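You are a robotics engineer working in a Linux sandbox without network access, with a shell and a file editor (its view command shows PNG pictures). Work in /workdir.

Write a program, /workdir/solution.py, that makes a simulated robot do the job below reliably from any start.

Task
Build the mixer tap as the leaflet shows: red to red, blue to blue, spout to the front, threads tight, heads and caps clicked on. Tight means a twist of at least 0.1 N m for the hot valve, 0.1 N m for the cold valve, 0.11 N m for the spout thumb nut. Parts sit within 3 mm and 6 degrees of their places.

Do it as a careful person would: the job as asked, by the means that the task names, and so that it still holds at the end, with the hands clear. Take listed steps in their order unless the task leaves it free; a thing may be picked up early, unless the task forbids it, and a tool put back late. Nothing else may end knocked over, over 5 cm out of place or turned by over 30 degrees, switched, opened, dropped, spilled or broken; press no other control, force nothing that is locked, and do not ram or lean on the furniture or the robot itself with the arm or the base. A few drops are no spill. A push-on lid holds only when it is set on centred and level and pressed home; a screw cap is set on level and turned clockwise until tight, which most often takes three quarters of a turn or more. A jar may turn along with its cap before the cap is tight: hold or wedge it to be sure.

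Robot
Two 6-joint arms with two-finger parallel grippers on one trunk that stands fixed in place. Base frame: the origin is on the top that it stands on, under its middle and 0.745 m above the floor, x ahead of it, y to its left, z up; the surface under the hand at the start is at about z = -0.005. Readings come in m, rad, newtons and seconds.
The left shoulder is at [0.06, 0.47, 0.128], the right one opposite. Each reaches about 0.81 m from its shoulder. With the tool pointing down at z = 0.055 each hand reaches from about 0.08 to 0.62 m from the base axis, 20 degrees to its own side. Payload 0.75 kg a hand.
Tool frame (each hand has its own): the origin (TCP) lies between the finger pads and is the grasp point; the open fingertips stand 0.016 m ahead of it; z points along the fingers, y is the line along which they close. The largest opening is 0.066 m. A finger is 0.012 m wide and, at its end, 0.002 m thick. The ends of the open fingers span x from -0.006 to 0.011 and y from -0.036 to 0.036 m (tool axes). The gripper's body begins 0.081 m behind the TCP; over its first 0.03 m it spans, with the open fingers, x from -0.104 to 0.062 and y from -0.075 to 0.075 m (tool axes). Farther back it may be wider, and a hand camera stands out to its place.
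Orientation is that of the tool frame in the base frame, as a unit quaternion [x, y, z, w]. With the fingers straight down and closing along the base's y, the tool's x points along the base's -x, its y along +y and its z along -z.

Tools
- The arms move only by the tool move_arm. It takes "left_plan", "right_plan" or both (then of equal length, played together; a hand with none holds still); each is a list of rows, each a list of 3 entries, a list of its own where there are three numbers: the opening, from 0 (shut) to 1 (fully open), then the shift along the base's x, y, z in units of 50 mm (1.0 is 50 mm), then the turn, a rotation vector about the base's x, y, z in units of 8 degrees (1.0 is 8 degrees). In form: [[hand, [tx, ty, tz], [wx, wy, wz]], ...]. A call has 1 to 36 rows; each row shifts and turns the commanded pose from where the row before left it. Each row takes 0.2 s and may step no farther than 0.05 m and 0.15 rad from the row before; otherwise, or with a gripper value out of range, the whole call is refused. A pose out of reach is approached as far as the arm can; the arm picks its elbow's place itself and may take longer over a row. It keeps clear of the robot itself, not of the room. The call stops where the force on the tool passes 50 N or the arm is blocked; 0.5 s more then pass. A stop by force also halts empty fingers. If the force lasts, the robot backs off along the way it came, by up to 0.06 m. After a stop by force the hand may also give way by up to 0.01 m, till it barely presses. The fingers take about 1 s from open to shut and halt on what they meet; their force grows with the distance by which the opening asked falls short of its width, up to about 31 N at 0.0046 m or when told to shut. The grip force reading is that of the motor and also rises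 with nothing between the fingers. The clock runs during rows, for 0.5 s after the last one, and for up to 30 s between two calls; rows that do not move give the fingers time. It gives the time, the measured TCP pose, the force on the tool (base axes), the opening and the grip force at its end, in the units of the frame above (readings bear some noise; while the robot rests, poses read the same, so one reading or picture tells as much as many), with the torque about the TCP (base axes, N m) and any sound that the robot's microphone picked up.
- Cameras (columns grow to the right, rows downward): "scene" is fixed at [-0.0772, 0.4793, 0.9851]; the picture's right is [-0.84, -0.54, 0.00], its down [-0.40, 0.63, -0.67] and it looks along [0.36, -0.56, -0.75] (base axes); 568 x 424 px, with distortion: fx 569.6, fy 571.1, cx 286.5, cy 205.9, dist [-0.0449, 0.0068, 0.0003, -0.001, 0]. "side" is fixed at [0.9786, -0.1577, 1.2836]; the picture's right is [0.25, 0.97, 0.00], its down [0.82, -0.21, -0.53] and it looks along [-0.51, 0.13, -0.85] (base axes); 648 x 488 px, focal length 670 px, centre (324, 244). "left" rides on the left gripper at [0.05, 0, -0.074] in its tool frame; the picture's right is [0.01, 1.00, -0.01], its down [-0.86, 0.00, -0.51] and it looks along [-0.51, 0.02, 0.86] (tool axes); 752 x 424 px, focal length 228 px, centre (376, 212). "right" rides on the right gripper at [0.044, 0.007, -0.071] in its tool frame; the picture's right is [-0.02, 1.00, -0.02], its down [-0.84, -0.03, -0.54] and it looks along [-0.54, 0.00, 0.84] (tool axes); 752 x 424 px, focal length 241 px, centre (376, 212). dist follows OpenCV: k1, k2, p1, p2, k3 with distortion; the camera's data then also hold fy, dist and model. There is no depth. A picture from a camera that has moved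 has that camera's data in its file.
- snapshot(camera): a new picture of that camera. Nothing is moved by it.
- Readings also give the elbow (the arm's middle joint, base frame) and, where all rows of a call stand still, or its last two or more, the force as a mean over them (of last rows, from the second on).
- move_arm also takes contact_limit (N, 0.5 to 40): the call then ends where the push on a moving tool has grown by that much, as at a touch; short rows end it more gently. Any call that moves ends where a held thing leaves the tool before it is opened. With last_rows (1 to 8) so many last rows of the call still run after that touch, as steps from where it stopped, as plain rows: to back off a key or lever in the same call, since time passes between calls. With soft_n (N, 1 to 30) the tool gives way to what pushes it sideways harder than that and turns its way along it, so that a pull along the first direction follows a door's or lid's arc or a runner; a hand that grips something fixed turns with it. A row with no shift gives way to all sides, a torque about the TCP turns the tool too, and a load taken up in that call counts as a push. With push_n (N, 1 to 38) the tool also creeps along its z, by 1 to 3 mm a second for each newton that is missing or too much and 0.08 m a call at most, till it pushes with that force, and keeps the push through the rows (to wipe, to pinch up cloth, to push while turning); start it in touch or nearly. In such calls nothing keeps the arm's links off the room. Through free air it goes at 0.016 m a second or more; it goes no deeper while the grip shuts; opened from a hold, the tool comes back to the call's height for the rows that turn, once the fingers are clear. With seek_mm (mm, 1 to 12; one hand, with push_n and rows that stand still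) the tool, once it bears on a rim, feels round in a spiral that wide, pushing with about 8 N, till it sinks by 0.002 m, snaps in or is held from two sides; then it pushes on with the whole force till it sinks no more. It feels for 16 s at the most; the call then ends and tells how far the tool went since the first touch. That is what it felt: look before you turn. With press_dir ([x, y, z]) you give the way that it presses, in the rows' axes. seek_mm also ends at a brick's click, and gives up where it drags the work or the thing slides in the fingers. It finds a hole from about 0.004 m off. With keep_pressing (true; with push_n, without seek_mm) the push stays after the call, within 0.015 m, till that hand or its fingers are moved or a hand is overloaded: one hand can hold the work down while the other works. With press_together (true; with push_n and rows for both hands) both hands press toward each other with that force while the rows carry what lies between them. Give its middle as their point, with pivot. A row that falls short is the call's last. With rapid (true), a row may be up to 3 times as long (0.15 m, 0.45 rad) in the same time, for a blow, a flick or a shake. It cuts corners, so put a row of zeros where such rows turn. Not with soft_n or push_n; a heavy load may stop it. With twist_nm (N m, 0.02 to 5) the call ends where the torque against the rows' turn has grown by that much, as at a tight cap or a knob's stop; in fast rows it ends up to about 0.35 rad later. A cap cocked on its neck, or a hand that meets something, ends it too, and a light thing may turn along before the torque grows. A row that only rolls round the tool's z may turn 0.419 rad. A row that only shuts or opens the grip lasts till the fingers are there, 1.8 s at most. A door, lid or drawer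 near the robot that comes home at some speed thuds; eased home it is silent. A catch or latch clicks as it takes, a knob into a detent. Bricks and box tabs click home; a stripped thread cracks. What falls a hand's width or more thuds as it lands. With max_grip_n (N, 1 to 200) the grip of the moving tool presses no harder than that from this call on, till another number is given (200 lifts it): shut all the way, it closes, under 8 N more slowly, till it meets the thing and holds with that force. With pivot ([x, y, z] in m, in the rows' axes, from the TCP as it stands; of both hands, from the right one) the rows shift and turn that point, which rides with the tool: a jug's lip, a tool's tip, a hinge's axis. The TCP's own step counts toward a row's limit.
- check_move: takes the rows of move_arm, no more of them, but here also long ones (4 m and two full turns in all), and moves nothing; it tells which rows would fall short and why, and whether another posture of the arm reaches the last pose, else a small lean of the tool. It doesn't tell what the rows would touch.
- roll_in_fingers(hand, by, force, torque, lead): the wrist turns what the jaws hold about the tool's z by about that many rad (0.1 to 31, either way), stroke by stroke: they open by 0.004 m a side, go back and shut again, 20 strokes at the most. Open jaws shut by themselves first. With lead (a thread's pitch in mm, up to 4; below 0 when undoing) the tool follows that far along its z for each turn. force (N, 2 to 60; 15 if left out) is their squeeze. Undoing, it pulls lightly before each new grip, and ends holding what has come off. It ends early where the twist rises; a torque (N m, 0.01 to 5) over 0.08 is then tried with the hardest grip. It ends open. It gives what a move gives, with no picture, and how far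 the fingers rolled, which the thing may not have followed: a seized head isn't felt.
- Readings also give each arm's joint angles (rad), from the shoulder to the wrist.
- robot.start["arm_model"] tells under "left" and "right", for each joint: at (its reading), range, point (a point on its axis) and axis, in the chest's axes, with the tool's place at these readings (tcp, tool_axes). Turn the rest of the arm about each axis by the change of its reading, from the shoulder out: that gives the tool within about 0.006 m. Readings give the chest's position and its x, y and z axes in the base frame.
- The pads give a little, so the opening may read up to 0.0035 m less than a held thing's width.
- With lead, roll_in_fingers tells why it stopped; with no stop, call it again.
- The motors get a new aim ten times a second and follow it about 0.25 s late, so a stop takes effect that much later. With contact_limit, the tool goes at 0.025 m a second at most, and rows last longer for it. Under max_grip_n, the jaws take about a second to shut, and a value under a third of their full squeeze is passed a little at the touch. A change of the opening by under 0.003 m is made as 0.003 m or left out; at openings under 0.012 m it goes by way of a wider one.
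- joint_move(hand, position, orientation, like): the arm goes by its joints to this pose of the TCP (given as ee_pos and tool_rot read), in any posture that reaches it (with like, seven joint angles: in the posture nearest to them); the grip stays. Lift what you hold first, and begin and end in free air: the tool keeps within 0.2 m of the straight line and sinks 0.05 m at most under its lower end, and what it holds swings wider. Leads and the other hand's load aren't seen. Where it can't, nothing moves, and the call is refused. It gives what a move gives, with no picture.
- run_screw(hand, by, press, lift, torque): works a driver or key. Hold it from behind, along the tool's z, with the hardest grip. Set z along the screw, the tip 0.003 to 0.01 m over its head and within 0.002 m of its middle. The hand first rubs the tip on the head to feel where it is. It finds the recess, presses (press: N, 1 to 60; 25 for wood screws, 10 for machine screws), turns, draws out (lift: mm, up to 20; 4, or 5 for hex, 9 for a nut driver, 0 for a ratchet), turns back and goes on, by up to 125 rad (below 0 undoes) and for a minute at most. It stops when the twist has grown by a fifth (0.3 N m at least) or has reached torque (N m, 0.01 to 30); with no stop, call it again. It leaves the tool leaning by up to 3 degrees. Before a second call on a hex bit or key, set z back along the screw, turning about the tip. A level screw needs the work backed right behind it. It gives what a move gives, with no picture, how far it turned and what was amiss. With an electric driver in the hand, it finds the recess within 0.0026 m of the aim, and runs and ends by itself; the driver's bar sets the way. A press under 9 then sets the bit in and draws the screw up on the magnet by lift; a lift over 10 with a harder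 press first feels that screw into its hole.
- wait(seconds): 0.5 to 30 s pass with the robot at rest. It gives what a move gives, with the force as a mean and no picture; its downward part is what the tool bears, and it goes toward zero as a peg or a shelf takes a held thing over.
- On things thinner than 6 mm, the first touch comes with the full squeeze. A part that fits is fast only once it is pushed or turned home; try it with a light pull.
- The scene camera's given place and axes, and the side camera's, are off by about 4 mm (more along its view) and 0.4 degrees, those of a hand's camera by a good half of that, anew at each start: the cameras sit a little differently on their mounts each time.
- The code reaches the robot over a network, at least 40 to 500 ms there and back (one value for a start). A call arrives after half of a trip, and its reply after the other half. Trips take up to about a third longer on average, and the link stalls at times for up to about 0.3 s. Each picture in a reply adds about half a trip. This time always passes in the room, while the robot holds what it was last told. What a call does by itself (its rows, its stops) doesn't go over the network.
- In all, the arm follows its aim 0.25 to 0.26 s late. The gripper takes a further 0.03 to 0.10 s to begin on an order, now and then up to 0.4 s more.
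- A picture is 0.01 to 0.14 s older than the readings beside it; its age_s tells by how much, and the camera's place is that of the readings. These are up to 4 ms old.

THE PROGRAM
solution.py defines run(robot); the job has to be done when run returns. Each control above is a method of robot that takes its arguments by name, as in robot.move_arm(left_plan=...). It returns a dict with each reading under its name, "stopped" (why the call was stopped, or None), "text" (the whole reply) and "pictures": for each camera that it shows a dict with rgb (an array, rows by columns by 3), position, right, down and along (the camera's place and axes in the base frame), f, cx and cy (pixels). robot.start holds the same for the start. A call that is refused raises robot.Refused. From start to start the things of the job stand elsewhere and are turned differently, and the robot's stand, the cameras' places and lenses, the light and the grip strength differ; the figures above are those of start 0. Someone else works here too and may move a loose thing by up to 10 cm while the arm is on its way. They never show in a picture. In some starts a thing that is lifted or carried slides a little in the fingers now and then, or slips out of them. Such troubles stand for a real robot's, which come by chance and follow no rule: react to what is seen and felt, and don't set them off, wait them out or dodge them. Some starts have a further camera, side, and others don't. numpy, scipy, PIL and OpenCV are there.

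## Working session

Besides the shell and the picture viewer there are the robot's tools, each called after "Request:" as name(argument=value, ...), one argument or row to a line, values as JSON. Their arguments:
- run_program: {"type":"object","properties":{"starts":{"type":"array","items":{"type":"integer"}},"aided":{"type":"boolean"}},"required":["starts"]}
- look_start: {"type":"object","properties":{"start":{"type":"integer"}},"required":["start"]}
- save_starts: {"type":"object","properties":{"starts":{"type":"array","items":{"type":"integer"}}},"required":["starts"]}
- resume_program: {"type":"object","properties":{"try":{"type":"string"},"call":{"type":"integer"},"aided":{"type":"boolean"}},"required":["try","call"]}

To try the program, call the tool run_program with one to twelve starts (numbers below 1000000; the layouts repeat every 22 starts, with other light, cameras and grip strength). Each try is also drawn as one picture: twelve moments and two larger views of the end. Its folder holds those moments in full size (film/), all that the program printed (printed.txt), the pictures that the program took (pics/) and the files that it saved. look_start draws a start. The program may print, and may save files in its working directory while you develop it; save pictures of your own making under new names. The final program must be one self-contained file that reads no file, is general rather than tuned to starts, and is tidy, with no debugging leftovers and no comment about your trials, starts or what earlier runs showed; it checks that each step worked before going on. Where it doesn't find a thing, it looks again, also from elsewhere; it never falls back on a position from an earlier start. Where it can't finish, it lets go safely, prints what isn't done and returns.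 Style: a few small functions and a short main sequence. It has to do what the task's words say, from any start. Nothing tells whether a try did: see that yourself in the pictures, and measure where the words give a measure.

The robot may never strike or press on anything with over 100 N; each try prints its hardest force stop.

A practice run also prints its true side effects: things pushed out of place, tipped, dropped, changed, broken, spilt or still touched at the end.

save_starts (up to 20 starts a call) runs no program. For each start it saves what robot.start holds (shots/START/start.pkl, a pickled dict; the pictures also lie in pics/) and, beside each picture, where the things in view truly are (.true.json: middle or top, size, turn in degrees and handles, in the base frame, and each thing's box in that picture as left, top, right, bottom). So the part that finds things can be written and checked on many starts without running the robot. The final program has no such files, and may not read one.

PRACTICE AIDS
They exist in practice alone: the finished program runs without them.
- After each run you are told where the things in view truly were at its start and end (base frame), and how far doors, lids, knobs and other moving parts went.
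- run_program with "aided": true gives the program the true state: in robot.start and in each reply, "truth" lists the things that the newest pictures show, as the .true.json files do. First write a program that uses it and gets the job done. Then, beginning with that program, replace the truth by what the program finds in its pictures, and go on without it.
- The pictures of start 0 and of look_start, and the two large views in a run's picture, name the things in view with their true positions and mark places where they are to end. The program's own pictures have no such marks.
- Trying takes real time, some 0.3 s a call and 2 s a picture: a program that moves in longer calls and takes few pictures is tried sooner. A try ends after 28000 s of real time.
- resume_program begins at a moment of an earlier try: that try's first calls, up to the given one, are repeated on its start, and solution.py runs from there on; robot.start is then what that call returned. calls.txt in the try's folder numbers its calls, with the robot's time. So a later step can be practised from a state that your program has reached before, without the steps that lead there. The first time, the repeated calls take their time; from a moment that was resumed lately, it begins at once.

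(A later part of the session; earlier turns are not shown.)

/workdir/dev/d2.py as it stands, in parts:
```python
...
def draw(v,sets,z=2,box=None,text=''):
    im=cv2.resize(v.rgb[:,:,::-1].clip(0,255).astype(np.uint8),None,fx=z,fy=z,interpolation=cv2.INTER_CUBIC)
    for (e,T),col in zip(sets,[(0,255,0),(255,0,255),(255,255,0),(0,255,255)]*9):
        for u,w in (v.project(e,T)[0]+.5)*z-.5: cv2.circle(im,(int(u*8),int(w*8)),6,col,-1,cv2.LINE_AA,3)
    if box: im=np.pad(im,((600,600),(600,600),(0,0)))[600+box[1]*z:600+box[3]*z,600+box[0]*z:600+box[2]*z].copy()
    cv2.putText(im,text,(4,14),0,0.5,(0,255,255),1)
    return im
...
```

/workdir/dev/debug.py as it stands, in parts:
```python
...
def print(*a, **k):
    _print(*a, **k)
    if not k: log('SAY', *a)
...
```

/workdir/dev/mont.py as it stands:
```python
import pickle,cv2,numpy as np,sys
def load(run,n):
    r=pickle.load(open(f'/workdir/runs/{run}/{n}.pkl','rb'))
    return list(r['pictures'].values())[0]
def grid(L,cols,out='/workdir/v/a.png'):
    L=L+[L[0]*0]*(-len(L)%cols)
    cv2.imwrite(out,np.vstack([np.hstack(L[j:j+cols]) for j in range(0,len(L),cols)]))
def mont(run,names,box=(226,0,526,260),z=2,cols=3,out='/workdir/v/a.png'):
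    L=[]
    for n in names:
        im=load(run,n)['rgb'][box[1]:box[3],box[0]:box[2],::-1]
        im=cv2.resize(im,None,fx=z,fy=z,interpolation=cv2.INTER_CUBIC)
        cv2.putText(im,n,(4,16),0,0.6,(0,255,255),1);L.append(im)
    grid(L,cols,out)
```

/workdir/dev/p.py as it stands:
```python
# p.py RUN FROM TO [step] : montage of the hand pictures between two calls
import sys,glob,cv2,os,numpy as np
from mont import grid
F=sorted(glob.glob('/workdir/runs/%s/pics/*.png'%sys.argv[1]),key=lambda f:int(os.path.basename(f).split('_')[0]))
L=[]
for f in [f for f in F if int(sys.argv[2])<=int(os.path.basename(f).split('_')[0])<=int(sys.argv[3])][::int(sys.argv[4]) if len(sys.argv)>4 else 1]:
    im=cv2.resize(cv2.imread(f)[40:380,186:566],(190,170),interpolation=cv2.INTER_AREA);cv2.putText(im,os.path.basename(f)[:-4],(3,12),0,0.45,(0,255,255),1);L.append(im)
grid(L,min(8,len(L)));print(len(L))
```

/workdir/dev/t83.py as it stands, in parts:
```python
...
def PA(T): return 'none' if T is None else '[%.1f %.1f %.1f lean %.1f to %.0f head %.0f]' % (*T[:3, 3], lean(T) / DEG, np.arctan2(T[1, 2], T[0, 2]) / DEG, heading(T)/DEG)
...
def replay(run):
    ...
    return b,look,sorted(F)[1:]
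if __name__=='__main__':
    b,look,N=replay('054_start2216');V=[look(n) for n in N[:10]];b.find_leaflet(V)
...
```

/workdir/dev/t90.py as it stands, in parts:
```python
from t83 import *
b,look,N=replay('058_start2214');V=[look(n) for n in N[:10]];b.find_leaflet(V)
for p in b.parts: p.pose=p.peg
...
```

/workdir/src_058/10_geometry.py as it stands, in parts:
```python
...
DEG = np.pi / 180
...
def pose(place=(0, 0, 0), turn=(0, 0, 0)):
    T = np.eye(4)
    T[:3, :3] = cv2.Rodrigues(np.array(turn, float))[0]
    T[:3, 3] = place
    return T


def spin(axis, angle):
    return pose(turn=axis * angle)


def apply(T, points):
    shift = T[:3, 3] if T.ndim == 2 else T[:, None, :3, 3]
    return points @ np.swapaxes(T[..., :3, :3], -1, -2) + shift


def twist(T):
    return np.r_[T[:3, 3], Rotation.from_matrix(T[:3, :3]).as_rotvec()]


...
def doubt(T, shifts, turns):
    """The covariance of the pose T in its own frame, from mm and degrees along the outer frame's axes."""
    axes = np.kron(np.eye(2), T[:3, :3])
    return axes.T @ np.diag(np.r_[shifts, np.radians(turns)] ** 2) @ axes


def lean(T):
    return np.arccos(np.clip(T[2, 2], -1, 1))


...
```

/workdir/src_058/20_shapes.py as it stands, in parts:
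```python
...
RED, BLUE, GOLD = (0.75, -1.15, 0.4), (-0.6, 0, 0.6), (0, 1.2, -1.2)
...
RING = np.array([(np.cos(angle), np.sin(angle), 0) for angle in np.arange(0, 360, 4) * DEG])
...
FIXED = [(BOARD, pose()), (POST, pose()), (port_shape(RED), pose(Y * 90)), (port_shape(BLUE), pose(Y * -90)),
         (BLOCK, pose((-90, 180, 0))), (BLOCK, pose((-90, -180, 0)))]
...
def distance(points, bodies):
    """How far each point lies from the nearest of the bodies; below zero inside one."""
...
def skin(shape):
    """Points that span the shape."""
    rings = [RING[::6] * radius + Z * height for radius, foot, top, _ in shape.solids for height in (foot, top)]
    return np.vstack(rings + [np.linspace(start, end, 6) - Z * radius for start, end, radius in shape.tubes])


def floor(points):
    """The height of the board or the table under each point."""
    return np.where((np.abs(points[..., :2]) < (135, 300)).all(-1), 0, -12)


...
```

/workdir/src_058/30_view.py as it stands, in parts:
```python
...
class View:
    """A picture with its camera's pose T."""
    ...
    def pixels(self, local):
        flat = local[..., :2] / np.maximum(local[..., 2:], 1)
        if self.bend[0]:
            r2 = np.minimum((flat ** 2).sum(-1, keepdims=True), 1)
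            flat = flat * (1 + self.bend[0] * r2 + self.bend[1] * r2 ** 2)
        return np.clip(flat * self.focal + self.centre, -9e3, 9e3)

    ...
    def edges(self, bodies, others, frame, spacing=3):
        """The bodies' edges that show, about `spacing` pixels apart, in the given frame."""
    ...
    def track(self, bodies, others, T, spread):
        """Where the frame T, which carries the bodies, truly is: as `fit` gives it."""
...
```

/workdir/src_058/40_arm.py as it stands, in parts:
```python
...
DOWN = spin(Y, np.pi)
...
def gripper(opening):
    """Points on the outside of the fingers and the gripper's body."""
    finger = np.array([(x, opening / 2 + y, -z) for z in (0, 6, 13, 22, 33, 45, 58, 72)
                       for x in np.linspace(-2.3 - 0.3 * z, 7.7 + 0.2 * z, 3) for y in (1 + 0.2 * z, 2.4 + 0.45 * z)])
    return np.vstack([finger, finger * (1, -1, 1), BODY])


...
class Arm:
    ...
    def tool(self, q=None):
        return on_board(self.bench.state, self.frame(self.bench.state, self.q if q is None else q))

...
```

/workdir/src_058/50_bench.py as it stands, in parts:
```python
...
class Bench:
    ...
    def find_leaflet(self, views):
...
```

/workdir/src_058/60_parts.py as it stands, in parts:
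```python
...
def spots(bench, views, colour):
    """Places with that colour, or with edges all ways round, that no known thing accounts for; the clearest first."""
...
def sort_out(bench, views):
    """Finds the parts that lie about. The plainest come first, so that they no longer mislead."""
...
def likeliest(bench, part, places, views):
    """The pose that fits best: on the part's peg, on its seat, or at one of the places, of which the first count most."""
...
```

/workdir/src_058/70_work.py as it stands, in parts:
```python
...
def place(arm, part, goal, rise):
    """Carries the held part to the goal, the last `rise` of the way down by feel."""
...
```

View /workdir/v/b.png

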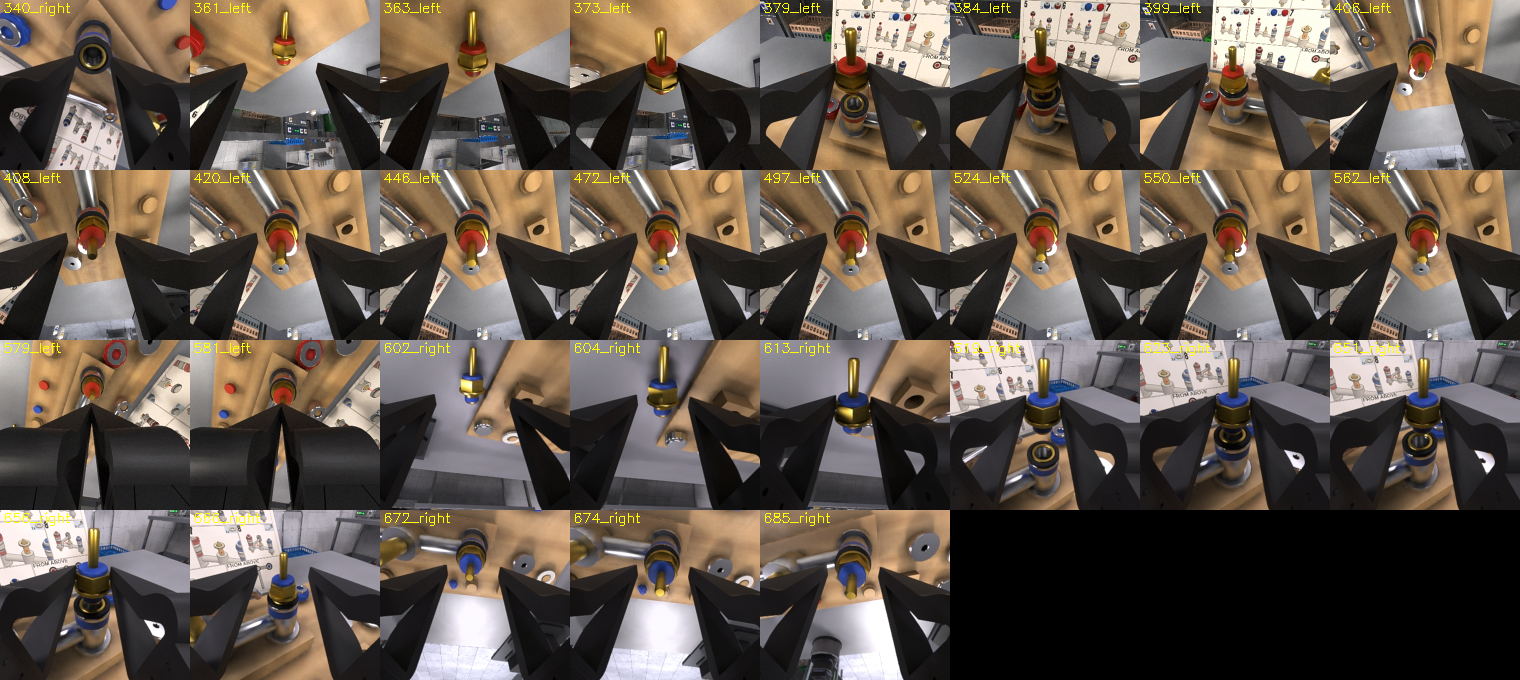

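View /workdir/v/a.png

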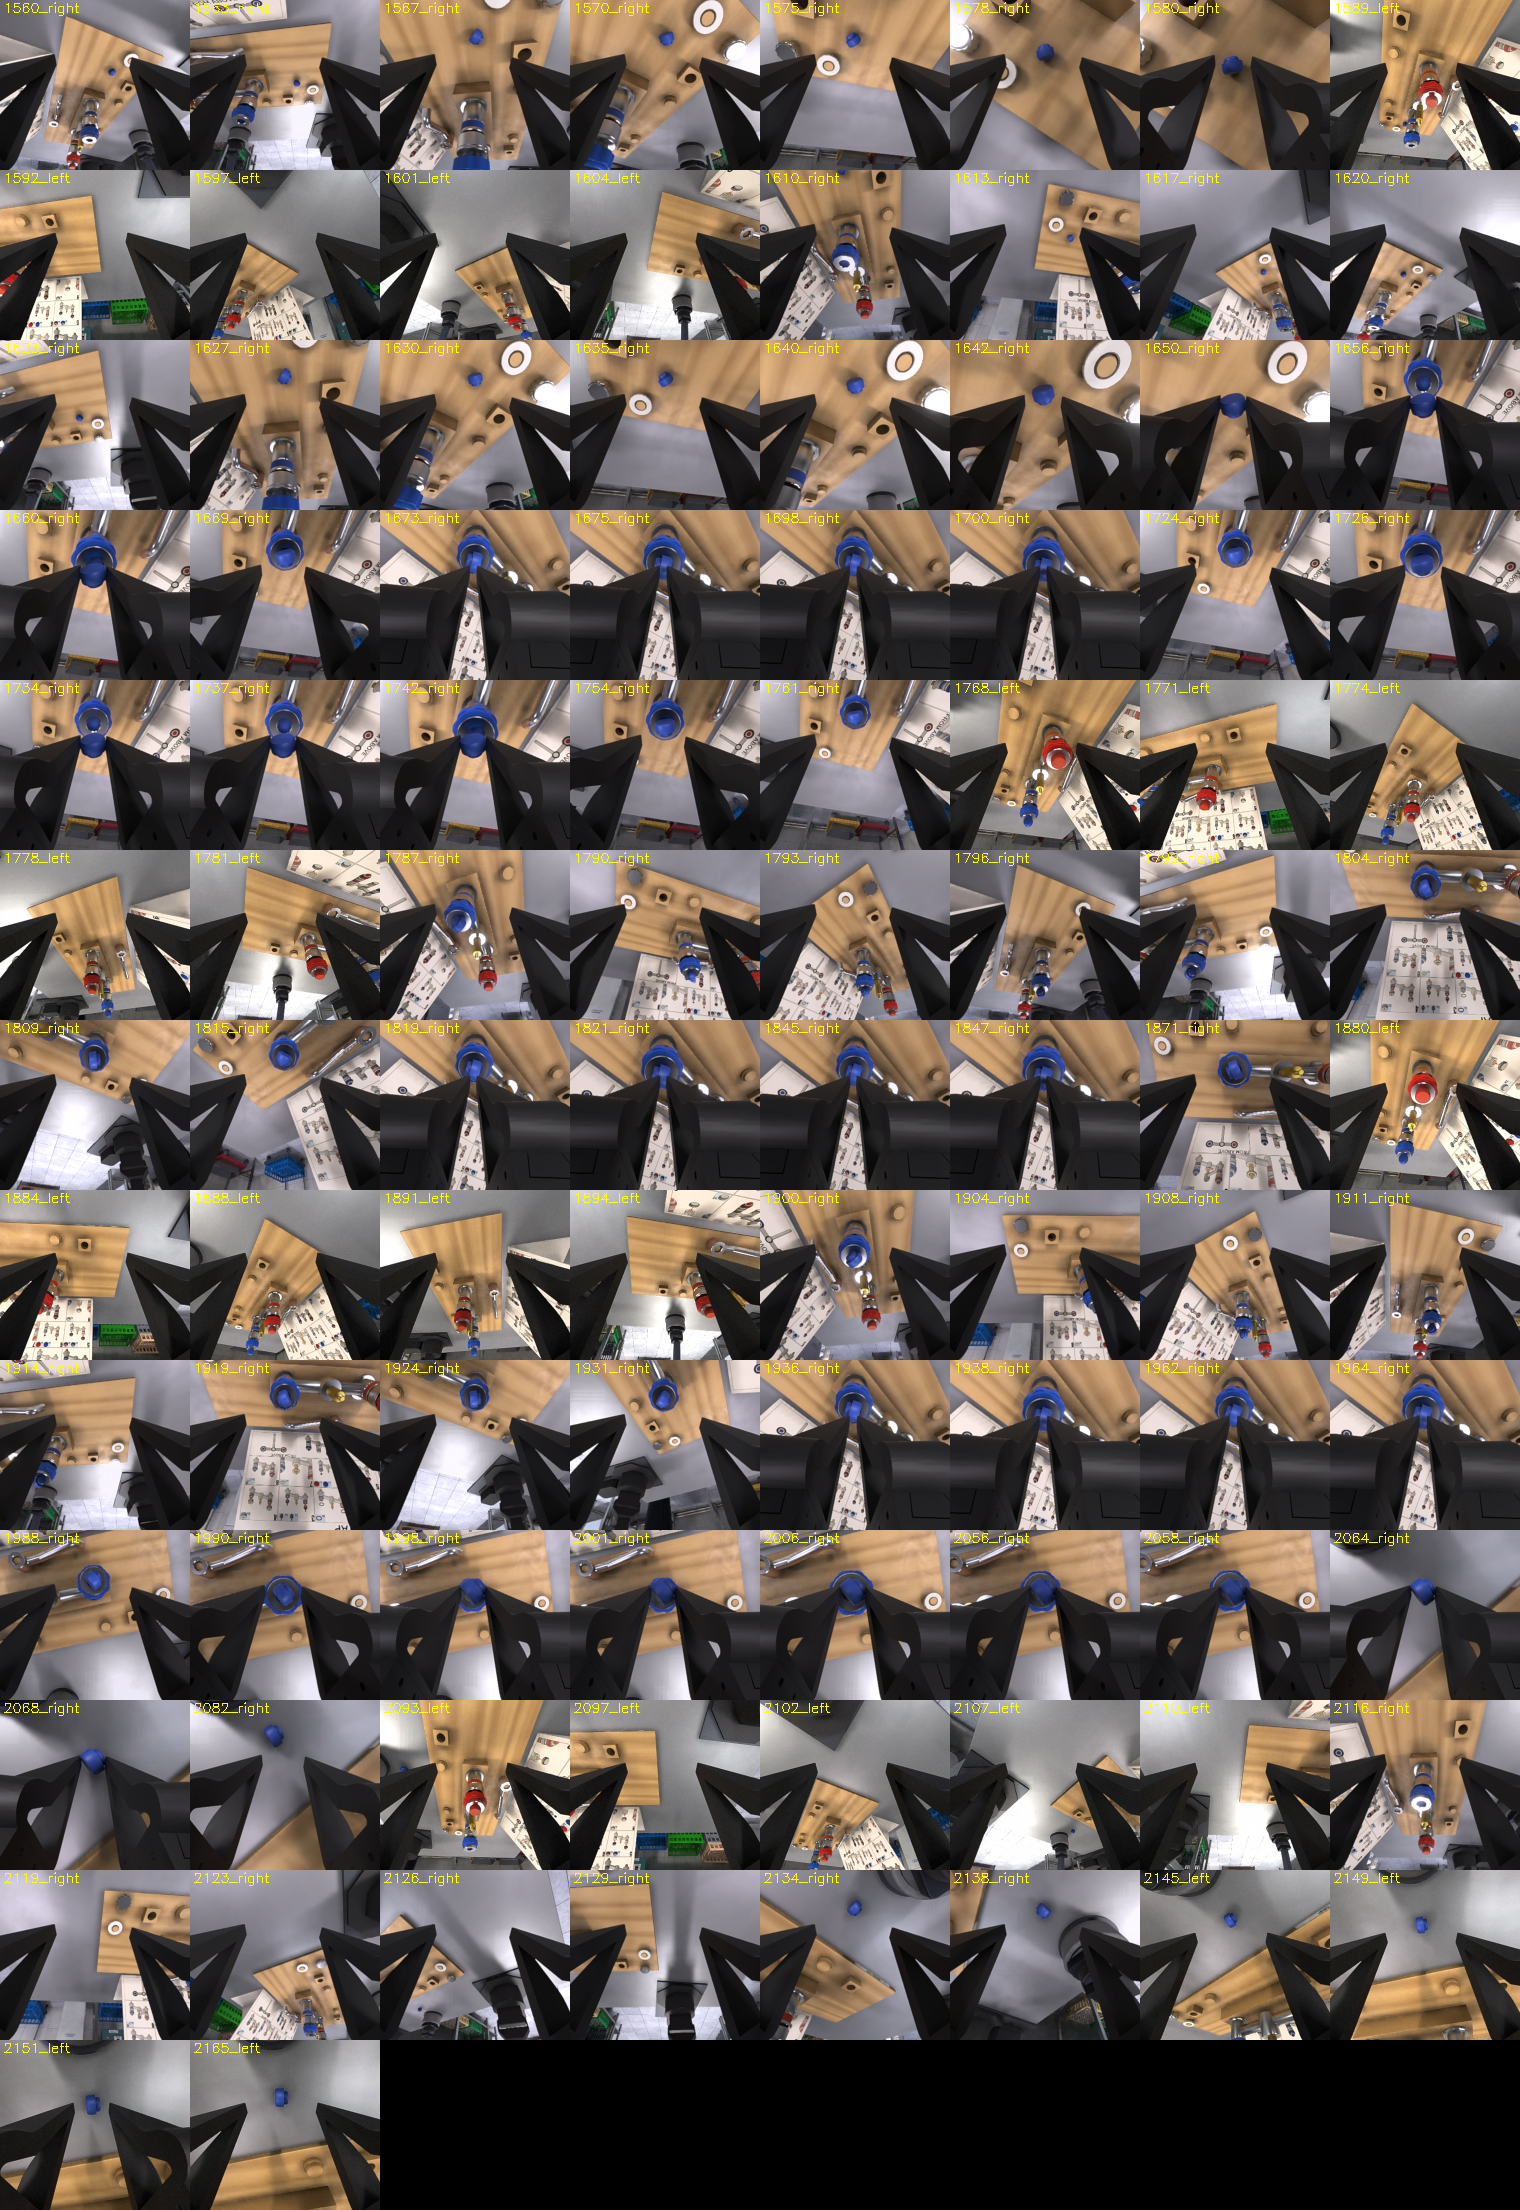

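```bash
cd /workdir/dev && cat > t91.py <<'E'
from t83 import *
b,look,N=replay('058_start2214');V=[look(n) for n in N[:10]];b.find_leaflet(V)
for p in b.parts: p.pose=p.peg
sort_out(b,V);p=b.parts[9];print(PA(p.pose),PA(b.parts[3].pose))
for k in (0,1,2): b.parts[k].pose=b.parts[k].seat
for n in (338,340,579,581,602,604,613,619,623,651,656,666,672):
    if n not in N: continue
    v=look(n,40);T=v.arm.tool()
    if n==604: sight_T=T
    d=distance(apply(T,gripper(40)),[(p.shape,p.pose)]);print(n,v.located,PA(T@DOWN),'gap %.0f'%d.min(),gripper(40)[d.argmin()], v.arm.q)
T=pose(-Z*22)@sight_T;d=distance(apply(T,gripper(40)),[(p.shape,p.pose)]);print('at grasp',d.min(),gripper(40)[d.argmin()],'cap top in tool',apply(inv(T)@p.pose,Z*15))
for k in range(9): b.parts[k].pose=b.parts[k].seat
p.pose=None;L=[];S={}
for (a,z,C) in ((1531,1563,(1567,1570,1575)),(1589,1623,(1627,1630,1635)),(2093,2129,(2134,2138,2145))):
    V=[look(n) for n in N if a<=n<=z];C=[look(n) for n in C];print([v.located for v in C])
    T=likeliest(b,p,spots(b,V,p.colour),V);print(PA(T));place=apply(T,Z*skin(p.shape).mean(0));place[2]=max(place[2],floor(place)+12)
    for k in range(2): T=likeliest(b,p,[place],V+C);print('  ',PA(T))
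    for v in C:
        u,w=v.pixels(apply(inv(v.T),place)).astype(int);L.append(draw(v,[(v.edges([(p.shape,T)],FIXED,pose(),2),pose())],5,(u-25,w-25,u+25,w+25),str(v.n)))
grid(L,6)
E
time python t91.py
```

```text
[-102.5 -50.7 -1.0 lean 0.0 to 109 head 0] [-153.4 -204.2 7.7 lean 105.1 to 107 head 102]
338 True [-0.8 -92.0 134.8 lean 0.3 to 81 head 42] gap 142 [ 7.7 22.4  0. ] [ 0.9   0.3   1.42 -0.13  1.46  0.01]
340 True [-0.4 -89.2 112.2 lean 0.1 to 135 head 43] gap 123 [ 7.7 22.4  0. ] [ 0.9   0.32  1.47 -0.13  1.38  0.  ]
579 True [0.1 90.3 181.0 lean 0.5 to -101 head -65] gap 220 [ -2.3 -22.4   0. ] [-1.01  0.54  0.85 -0.    1.77 -0.  ]
581 True [-1.1 89.8 153.2 lean 0.6 to -72 head -65] gap 199 [ -2.3 -22.4   0. ] [-1.01  0.53  0.97 -0.01  1.67 -0.  ]
602 True [-160.5 -173.1 51.4 lean 14.1 to 108 head -73] gap 107 [ 12.1  32.3 -22. ] [ 1.22 -0.02  2.18 -0.32  1.19  2.44]
604 True [-158.7 -184.3 17.8 lean 14.8 to 107 head -73] gap 96 [ 40.  75. -97.] [ 1.2   0.03  2.26 -0.34  1.07  2.46]
613 True [-160.6 -184.5 42.2 lean 15.0 to 106 head -74] gap 110 [ 16.7   42.65 -45.  ] [ 1.21 -0.02  2.22 -0.33  1.16  2.44]
619 False [3.5 -98.2 160.7 lean 92.1 to 148 head 147] gap 37 [-104.   15. -135.] [ 1.39  0.54  1.76  1.56 -1.73  2.32]
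623 True [6.1 -92.9 127.1 lean 90.0 to 150 head 150] gap 12 [-104.   15.  -97.] [ 1.38  0.6   1.76 -1.57  1.72 -0.76]
651 True [5.7 -94.8 136.7 lean 89.6 to 150 head 150] gap 20 [-104.   15.  -97.] [ 1.38  0.57  1.77 -1.56  1.72 -0.8 ]
656 True [5.6 -93.0 127.0 lean 89.2 to 150 head 149] gap 11 [-104.   15.  -97.] [ 1.39  0.59  1.76 -1.56  1.71 -0.77]
666 True [-11.9 -82.9 134.7 lean 89.8 to 150 head 149] gap 16 [-104.   30.  -97.] [ 1.43  0.59  1.74 -1.53  1.76 -0.79]
672 True [2.7 -92.7 145.4 lean 0.6 to 128 head -174] gap 160 [ -2.3 -22.4   0. ] [ 0.9   0.3   1.38 -0.13  1.49 -2.5 ]
at grasp 76.91636055239167 [ 40.  75. -97.] cap top in tool [103.61  92.1  -45.83]
[np.True_, np.True_, np.True_]
[-18.3 -212.3 18.8 lean 179.1 to -36 head -72]
   [-18.9 -213.1 19.4 lean 178.3 to -35 head -70]
   [-18.8 -213.1 19.3 lean 178.8 to -22 head -44]
[np.True_, np.True_, np.True_]
[-18.4 -212.9 19.4 lean 178.7 to -70 head -140]
   [-18.2 -213.6 -0.2 lean 0.0 to -78 head 0]
   [-22.5 -220.2 7.5 lean 60.4 to 59 head 59]
[np.True_, np.True_, np.True_]
[-216.2 66.2 0.3 lean 86.7 to 105 head 105]
   [-210.6 72.7 -5.1 lean 61.3 to 164 head 165]
   [-210.6 72.8 -5.5 lean 61.4 to 166 head 165]
real	2m18.116s
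user	2m40.219s
sys	0m0.674s
```

View /workdir/v/a.png

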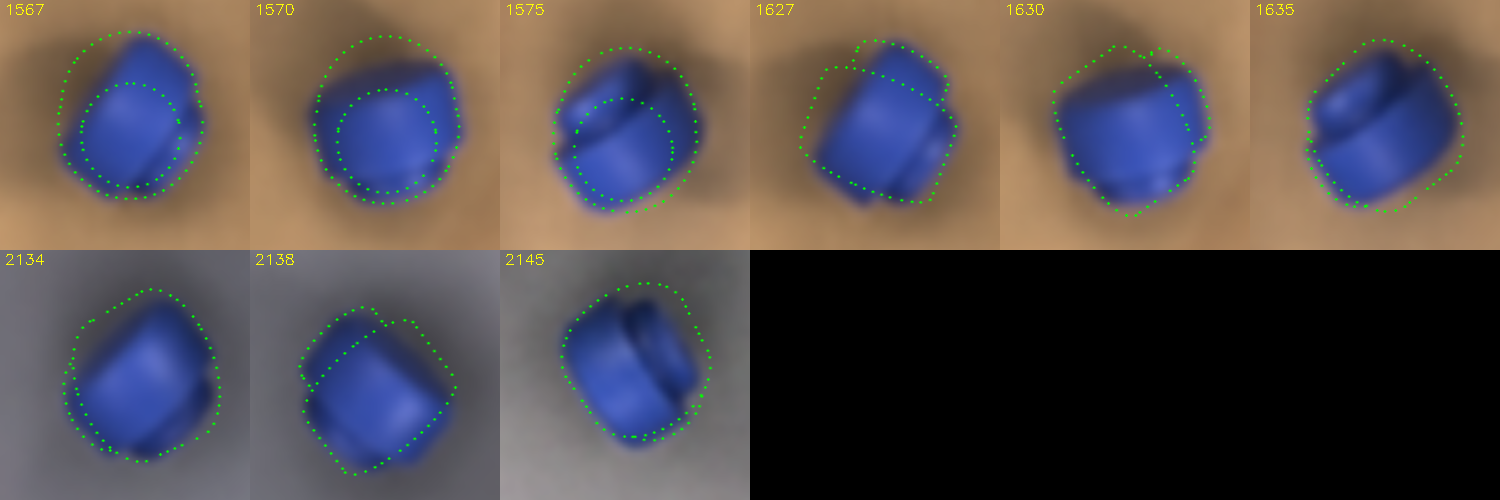

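```bash
cd /workdir/dev && cat > t92.py <<'E'
# saves replayed views of the tipped cap
from t83 import *
b,look,N=replay('058_start2214');V=[look(n) for n in N[:10]];b.find_leaflet(V)
for p in b.parts: p.pose=p.peg
sort_out(b,V);D={v.n:v for v in V};caps=[b.parts[8].pose,b.parts[9].pose]
for k in range(8): b.parts[k].pose=b.parts[k].seat
for n in N:
    if n in (1029,1050,1077,1100,1578,1640,2149) or 1531<=n<=1575 or 1589<=n<=1635 or 2093<=n<=2145 or 1391<=n<=1441 or 1768<=n<=1815 or n in (1188,1277,1348,1498,1724): D[n]=look(n)
    if n in (1052,1102,1580,1642,2151,1132,1190,1212,1669): D[n]=look(n,33)
    if n in (1061,1110,1650): D[n]=look(n,21)
for v in D.values(): v.tool=None;del v.arm;v.gradients={}
pickle.dump(({n:v.__dict__ for n,v in D.items()},b.state,b.leaflet,[p.pose for p in b.parts]),open('/tmp/cap.pkl','wb'))
E
time python t92.py; cat > t93.py <<'E'
from t83 import *
def load():
    b,_,_=replay('058_start2214');D,b.state,b.leaflet,P=pickle.load(open('/tmp/cap.pkl','rb'));V={}
    for p,T in zip(b.parts,P): p.pose=T
    for n,d in D.items(): V[n]=View.__new__(View);V[n].__dict__=d
    return b,V
if __name__=='__main__':
    from scipy.optimize import least_squares
    b,V=load();W=RING[::3,:2]
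    def extent(v,colour,place):
        c=apply(inv(v.T),place);ax=np.linalg.svd([c])[2][1:]@v.T[:3,:3].T
        g=np.moveaxis(np.mgrid[-25:25:.25,-25:25:.25],0,-1);uv=v.pixels(apply(inv(v.T),place+g@ax)).astype(np.float32)
        rgb=cv2.remap(v.rgb,uv,None,cv2.INTER_LINEAR);t=np.log(rgb+24)@colour
        thr=(np.percentile(t,97)+np.median(t))/2
        return ax,(g[t>thr]@W.T).max(0),rgb,t>thr,thr
    A=np.c_[W,np.ones(len(W))];R=np.eye(len(W))-A@np.linalg.pinv(A)
    def model(v,ax,place,pts):
        e=v.T[:3,3];d=(place-e);ray=pts-e;p=e+ray*(d@d/(ray@d))[:,None]-place
        return (p@ax.T@W.T).max(0)
    sets=[(BLUE,np.array([-19,-214,10.]),(1567,1570,1575,1578,1627,1630,1635,1640,1642)),(BLUE,np.array([-218,75,-2.]),(2134,2138,2145,2149,2151)),(BLUE,np.array([-102.5,-50.7,9]),(1050,1100,1102)),(RED,apply(b.parts[8].pose,Z*9),(1050,1052))]
    L=[]
    for colour,place,ns in sets:
        E={n:extent(V[n],colour,place) for n in ns};print([round(E[n][4],2) for n in ns])
        for n in ns:
            im=E[n][2][:,:,::-1].clip(0,255).astype(np.uint8).copy();im[cv2.morphologyEx(E[n][3].astype(np.uint8),cv2.MORPH_GRADIENT,np.ones((2,2)))>0]=(0,255,0);cv2.putText(im,str(n),(3,12),0,0.45,(0,255,255),1);L.append(im)
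        def res(x,s=(7,5.5,10.4,15.6)):
            pts=np.vstack([RING[::2]*r+Z*(h-9) for r,h in ((s[0],0),(s[2],s[1]),(s[2],s[3]))])
            return np.array([R@(E[n][1]-model(V[n],E[n][0],place,apply(pose(place,Z*x[1]*DEG)@spin(Y,x[0]*DEG),pts))) for n in ns])
        O=sorted((np.sqrt((res((t,h))**2).mean()),t,h) for t,h in [(0,0),(180,0)]+list(product((20,32,44,58,62,88,103),range(0,360,15))))
        print([(round(float(a),2),t,h) for a,t,h in O[:8]]);print(' best',np.sqrt((res(O[0][1:])**2).mean(1)),'\n upright',np.sqrt((res((0,0))**2).mean(1)),'\n down',np.sqrt((res((180,0))**2).mean(1)))
        f=least_squares(lambda x:res(x[:2],x[2:]).ravel(),[*O[0][1:],7,5.5,10.4,15.6],diff_step=1e-3);print(' fit',f.x,np.sqrt((f.fun**2).mean()))
    grid(L,7)
E
time python t93.py
```

```text
[np.float64(0.12), np.float64(0.11), np.float64(0.12), np.float64(0.1), np.float64(0.12), np.float64(0.11), np.float64(0.12), np.float64(0.11), np.float64(0.1)]
[(0.42, 88, 315), (0.52, 103, 315), (0.69, 32, 240), (0.72, 32, 45), (0.72, 44, 60), (0.72, 44, 225), (0.72, 20, 15), (0.73, 32, 60)]
 best [0.4  0.42 0.39 0.51 0.39 0.42 0.42 0.44 0.41] 
 upright [0.89 1.05 0.82 1.18 0.87 1.1  0.82 0.98 0.87] 
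 down [0.89 1.05 0.81 1.17 0.87 1.1  0.81 0.97 0.86]
 fit [ 93.23 315.21   4.37   4.26   7.68   9.52] 0.12525140613224792
[np.float64(0.27), np.float64(0.27), np.float64(0.26), np.float64(0.26), np.float64(0.23)]
[(0.52, 88, 270), (0.56, 103, 270), (0.61, 88, 255), (0.67, 103, 255), (0.74, 44, 165), (0.75, 32, 165), (0.76, 32, 180), (0.76, 44, 180)]
 best [0.52 0.54 0.5  0.51 0.54] 
 upright [0.96 1.03 0.78 0.84 0.82] 
 down [0.96 1.02 0.78 0.84 0.82]
 fit [ 94.61 265.02   4.47   3.85   7.27   8.73] 0.10816060841883096
[np.float64(0.08), np.float64(0.12), np.float64(0.12)]
[(0.42, 58, 105), (0.44, 44, 105), (0.46, 20, 315), (0.47, 32, 330), (0.47, 20, 330), (0.47, 62, 105), (0.47, 32, 345), (0.48, 88, 105)]
 best [0.26 0.46 0.5 ] 
 upright [0.33 0.62 0.83] 
 down [0.4  0.61 0.83]
 fit [ 58.09 105.14   3.1    2.88   5.99   7.88] 0.11839157426277408
[np.float64(0.32), np.float64(0.31)]
[(0.14, 20, 60), (0.15, 20, 75), (0.16, 20, 90), (0.16, 180, 0), (0.17, 0, 0), (0.21, 32, 75), (0.22, 20, 240), (0.23, 20, 255)]
 best [0.13 0.15] 
 upright [0.17 0.17] 
 down [0.16 0.16]
 fit [21.93 57.18 -5.63 46.81 13.66 55.12] 0.11389161025254459
real	1m31.042s
user	1m44.699s
sys	0m3.291s

real	0m4.182s
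user	0m3.445s
sys	0m0.666s
```

View /workdir/v/a.png

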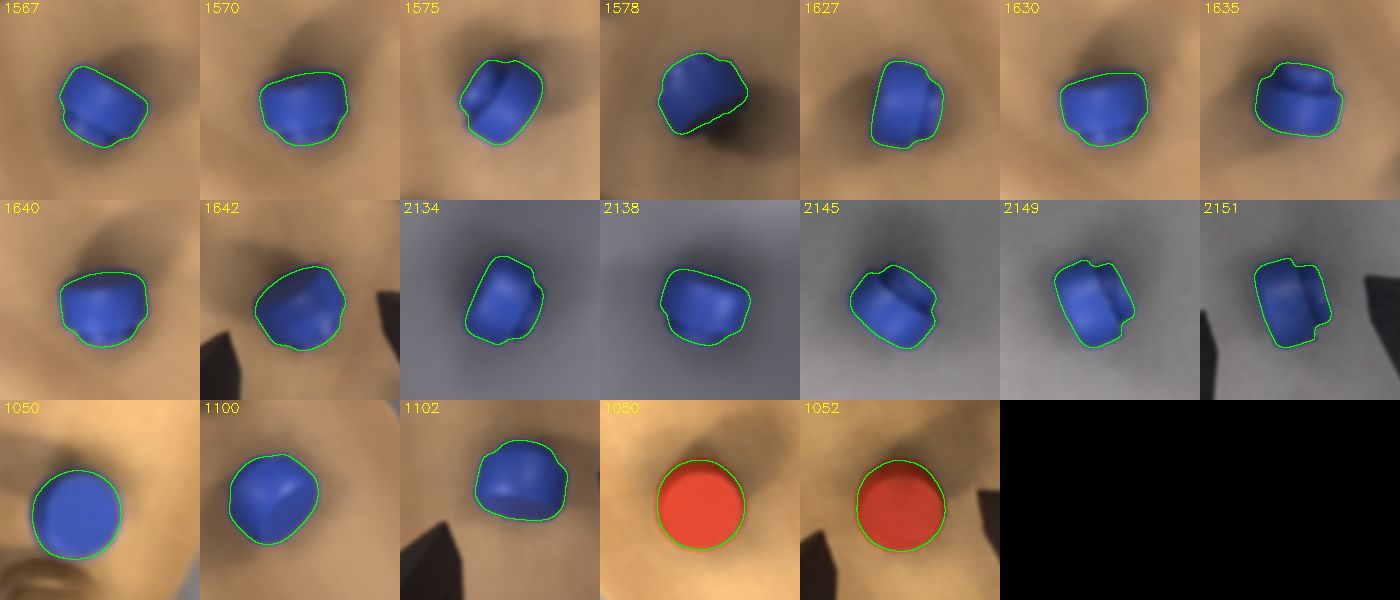

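```bash
cd /workdir/dev && python - <<'E'
import json
for t in json.load(open('/workdir/shots/2214/pics/000_scene.true.json')):
    t=t if isinstance(t,dict) else {}
    if 'cap' in t.get('name','') or 'body' in t.get('name',''): print(t)
E
python p.py 058_start2211 1150 1560
```

```text
51
```

View /workdir/v/a.png

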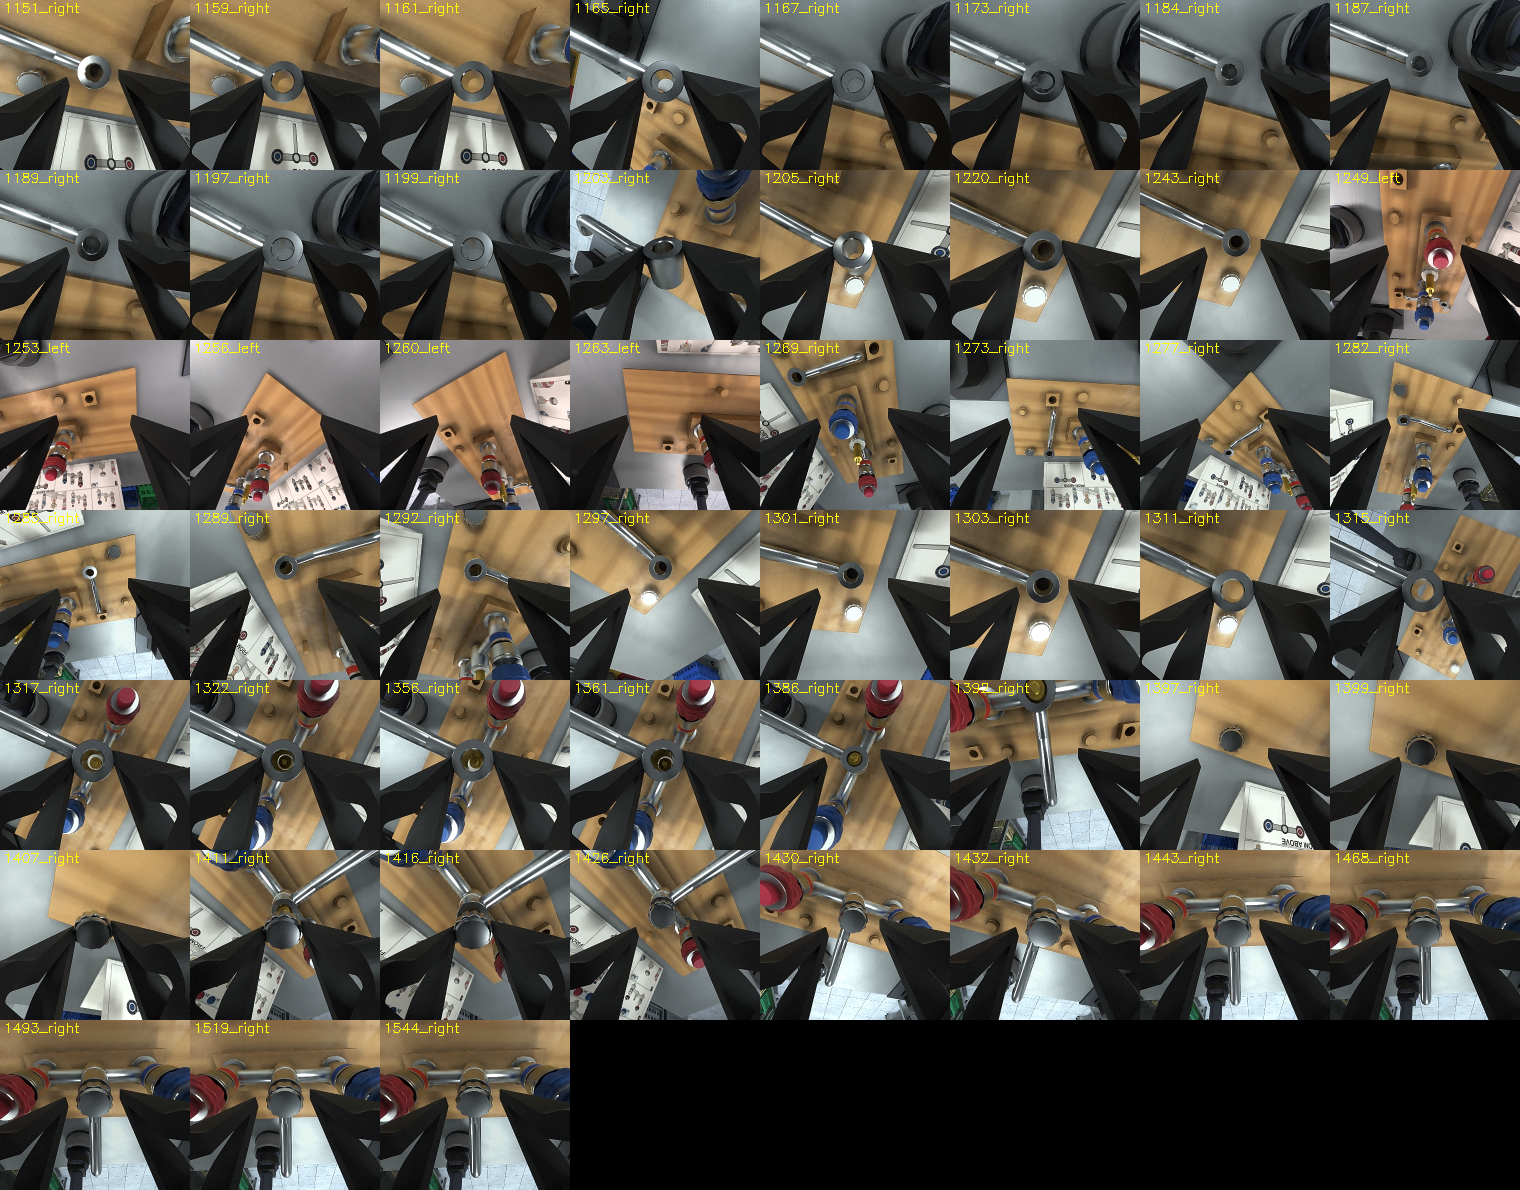

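```bash
cd /workdir/dev && head -c 900 /workdir/shots/2214/pics/000_scene.true.json | tr -d ' \n'; echo; python - <<'E'
import json
d=json.load(open('/workdir/shots/2214/pics/000_scene.true.json'))
for v in d.values():
    if isinstance(v,list):
        for t in v:
            if 'cap' in t['name'] or 'body' in t['name']: print(t)
E
python p.py 058_start2211 1085 1151; cp ../v/a.png ../v/b.png; cat > t94.py <<'E'
from t83 import *
b,look,N=replay('058_start2211');V=[look(n) for n in N[:10]];b.find_leaflet(V)
for p in b.parts[:11]: p.pose=p.seat
p=b.parts[11];L=[]
for n in [n for n in N if 1100<n<1320]:
    if n not in (1159,1161,1197,1199,1311,1315) and not 1105<n<1125: continue
    v=look(n,37);arm=v.arm
    p.in_hand=pose((2.5,0,-4.5))@DOWN@pose(-Z*33,Z*60*DEG);p.wobble=0.3
    H=[]
    for turn in (-60,60):
        h=pose((2.5,0,-4.5))@DOWN@pose(-Z*33,Z*turn*DEG);T=arm.tool()@h
        for k in range(3):
            f,_,q=v.track([(p.shape,T)],[],T@pose(p.handle),doubt(h,(3,.5,3),(4,4,4)));H.append((q,inv(arm.tool())@f@pose(-p.handle),h))
    q,h,p.in_hand=max(H,key=by_score);print(n,'free %.2f'%q,twist(h@inv(p.in_hand))*(1,1,1,57,57,57))
    handle=apply(p.in_hand,p.handle);o=[]
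    for slide,swing in [(0,0),(3,0)]+[(3,s) for s in (-.5,-.3,.3,.5)]:
        T = arm.tool() @ pose(handle, Y * swing) @ pose(-handle) @ p.in_hand
        turns = p.wobble + (p.wobble + 1) * slide * np.array([0, 1, 0])
        f,_,q=v.track([(p.shape,T)],[],T@pose(p.handle),doubt(p.in_hand,(1+slide,.4,1+slide),turns));o.append('%.2f/%.0f'%(q,lean(inv(arm.tool()@p.in_hand)@f)/DEG))
    print('   ',o)
    L.append(draw(v,[(v.edges([(p.shape,arm.tool()@x)],[],pose(),5),pose()) for x in (h,p.in_hand)],1,(0,0,500,250),str(n)))
grid(L,3)
E
time python t94.py
```

```text
{"time_s":0.0,"things":[{"name":"valveseal","centre":[0.22,0.04,0.014],"size":[0.039,0.039,0.004],"yaw":109.0,"tilt":0,"foot_top_z":[0.012,0.016],"box":[298,299,316,314]},{"name":"valveshroud","centre":[0.384,0.158,0.015],"size":[0.044,0.044,0.023],"yaw":168.0,"tilt":0,"foot_top_z":[0.004,0.026],"box":[202,298,224,320]},{"name":"valveseal","centre":[0.243,-0.163,0.014],"size":[0.039,0.039,0.004],"yaw":108.0,"tilt":0,"foot_top_z":[0.012,0.016],"box":[335,236,351,249]},{"name":"valveshroud","centre":[0.331,-0.252,0.015],"size":[0.044,0.044,0.023],"yaw":158.0,"tilt":0,"foot_top_z":[0.004,0.026],"box":[321,196,338,214]},{"name":"spoutbearing","centre":[0.314,-0.322,0.014],"size":[0.039,0.039,0.005],"yaw":85.0,"tilt":0,"foot_top_z":[0.012,0.017],"box":[340,187,356,198]},{"name
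{'name': 'hot index cap', 'centre': [0.232, -0.038, 0.011], 'size': [0.023, 0.023, 0.015], 'yaw': -102.0, 'tilt': 0, 'foot_top_z': [0.003, 0.019], 'box': [316, 274, 325, 285]}
{'name': 'cold index cap', 'centre': [0.236, -0.113, 0.011], 'size': [0.023, 0.023, 0.015], 'yaw': -70.0, 'tilt': 0, 'foot_top_z': [0.003, 0.019], 'box': [330, 252, 340, 262]}
{'name': 'mixer body', 'centre': [0.334, -0.049, 0.08], 'size': [0.239, 0.055, 0.145], 'yaw': -83.0, 'tilt': 0, 'foot_top_z': [0.008, 0.153], 'box': [255, 200, 314, 289]}
11
1113 free 0.50 [ -3.8   -1.45   1.35   9.56 -16.91   2.46]
    ['0.43/0', '0.44/16', '0.41/21', '0.44/19', '0.53/5', '0.26/12']
1115 free 0.48 [ -4.29  -0.19   2.13   2.3  -18.17  -0.58]
    ['0.40/0', '0.45/17', '0.45/32', '0.44/18', '0.52/5', '0.32/4']
1119 free 0.62 [ -0.37  -0.04  -2.56  -1.45 -17.92   3.59]
    ['0.22/0', '0.40/17', '0.40/27', '0.43/21', '0.35/8', '0.24/34']
1121 free 0.69 [ -0.79  -0.16  -2.07  -0.35 -19.18   3.82]
    ['0.24/0', '0.49/16', '0.43/35', '0.48/19', '0.37/9', '0.22/13']
1159 free 0.37 [ -1.75   0.11  -1.78   4.28 -16.91  -5.27]
    ['0.24/0', '0.34/18', '0.40/36', '0.31/22', '0.23/16', '0.22/19']
1161 free 0.40 [ -1.07  -0.54  -2.23   6.76 -14.37  -0.39]
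    ['0.24/0', '0.29/18', '0.49/42', '0.42/35', '0.26/13', '0.22/16']
1197 free 0.34 [ -1.61   0.25   2.47  -3.59 -19.36   3.77]
    ['0.28/0', '0.27/17', '0.37/38', '0.38/31', '0.17/13', '0.19/25']
1199 free 0.34 [ -0.46  -0.4    2.48   1.84 -13.65   2.12]
    ['0.27/0', '0.34/12', '0.43/39', '0.37/19', '0.28/3', '0.19/15']
1311 free 0.41 [ -0.8    0.43  -2.05  -1.61 -18.37   0.34]
    ['0.28/0', '0.40/18', '0.45/37', '0.43/21', '0.26/6', '0.24/15']
1315 free 0.40 [ -1.4    1.15  -2.15  -7.72 -23.22   1.08]
    ['0.25/0', '0.35/17', '0.39/40', '0.42/39', '0.28/9', '0.30/8']
real	0m15.619s
user	0m15.136s
sys	0m0.605s
```

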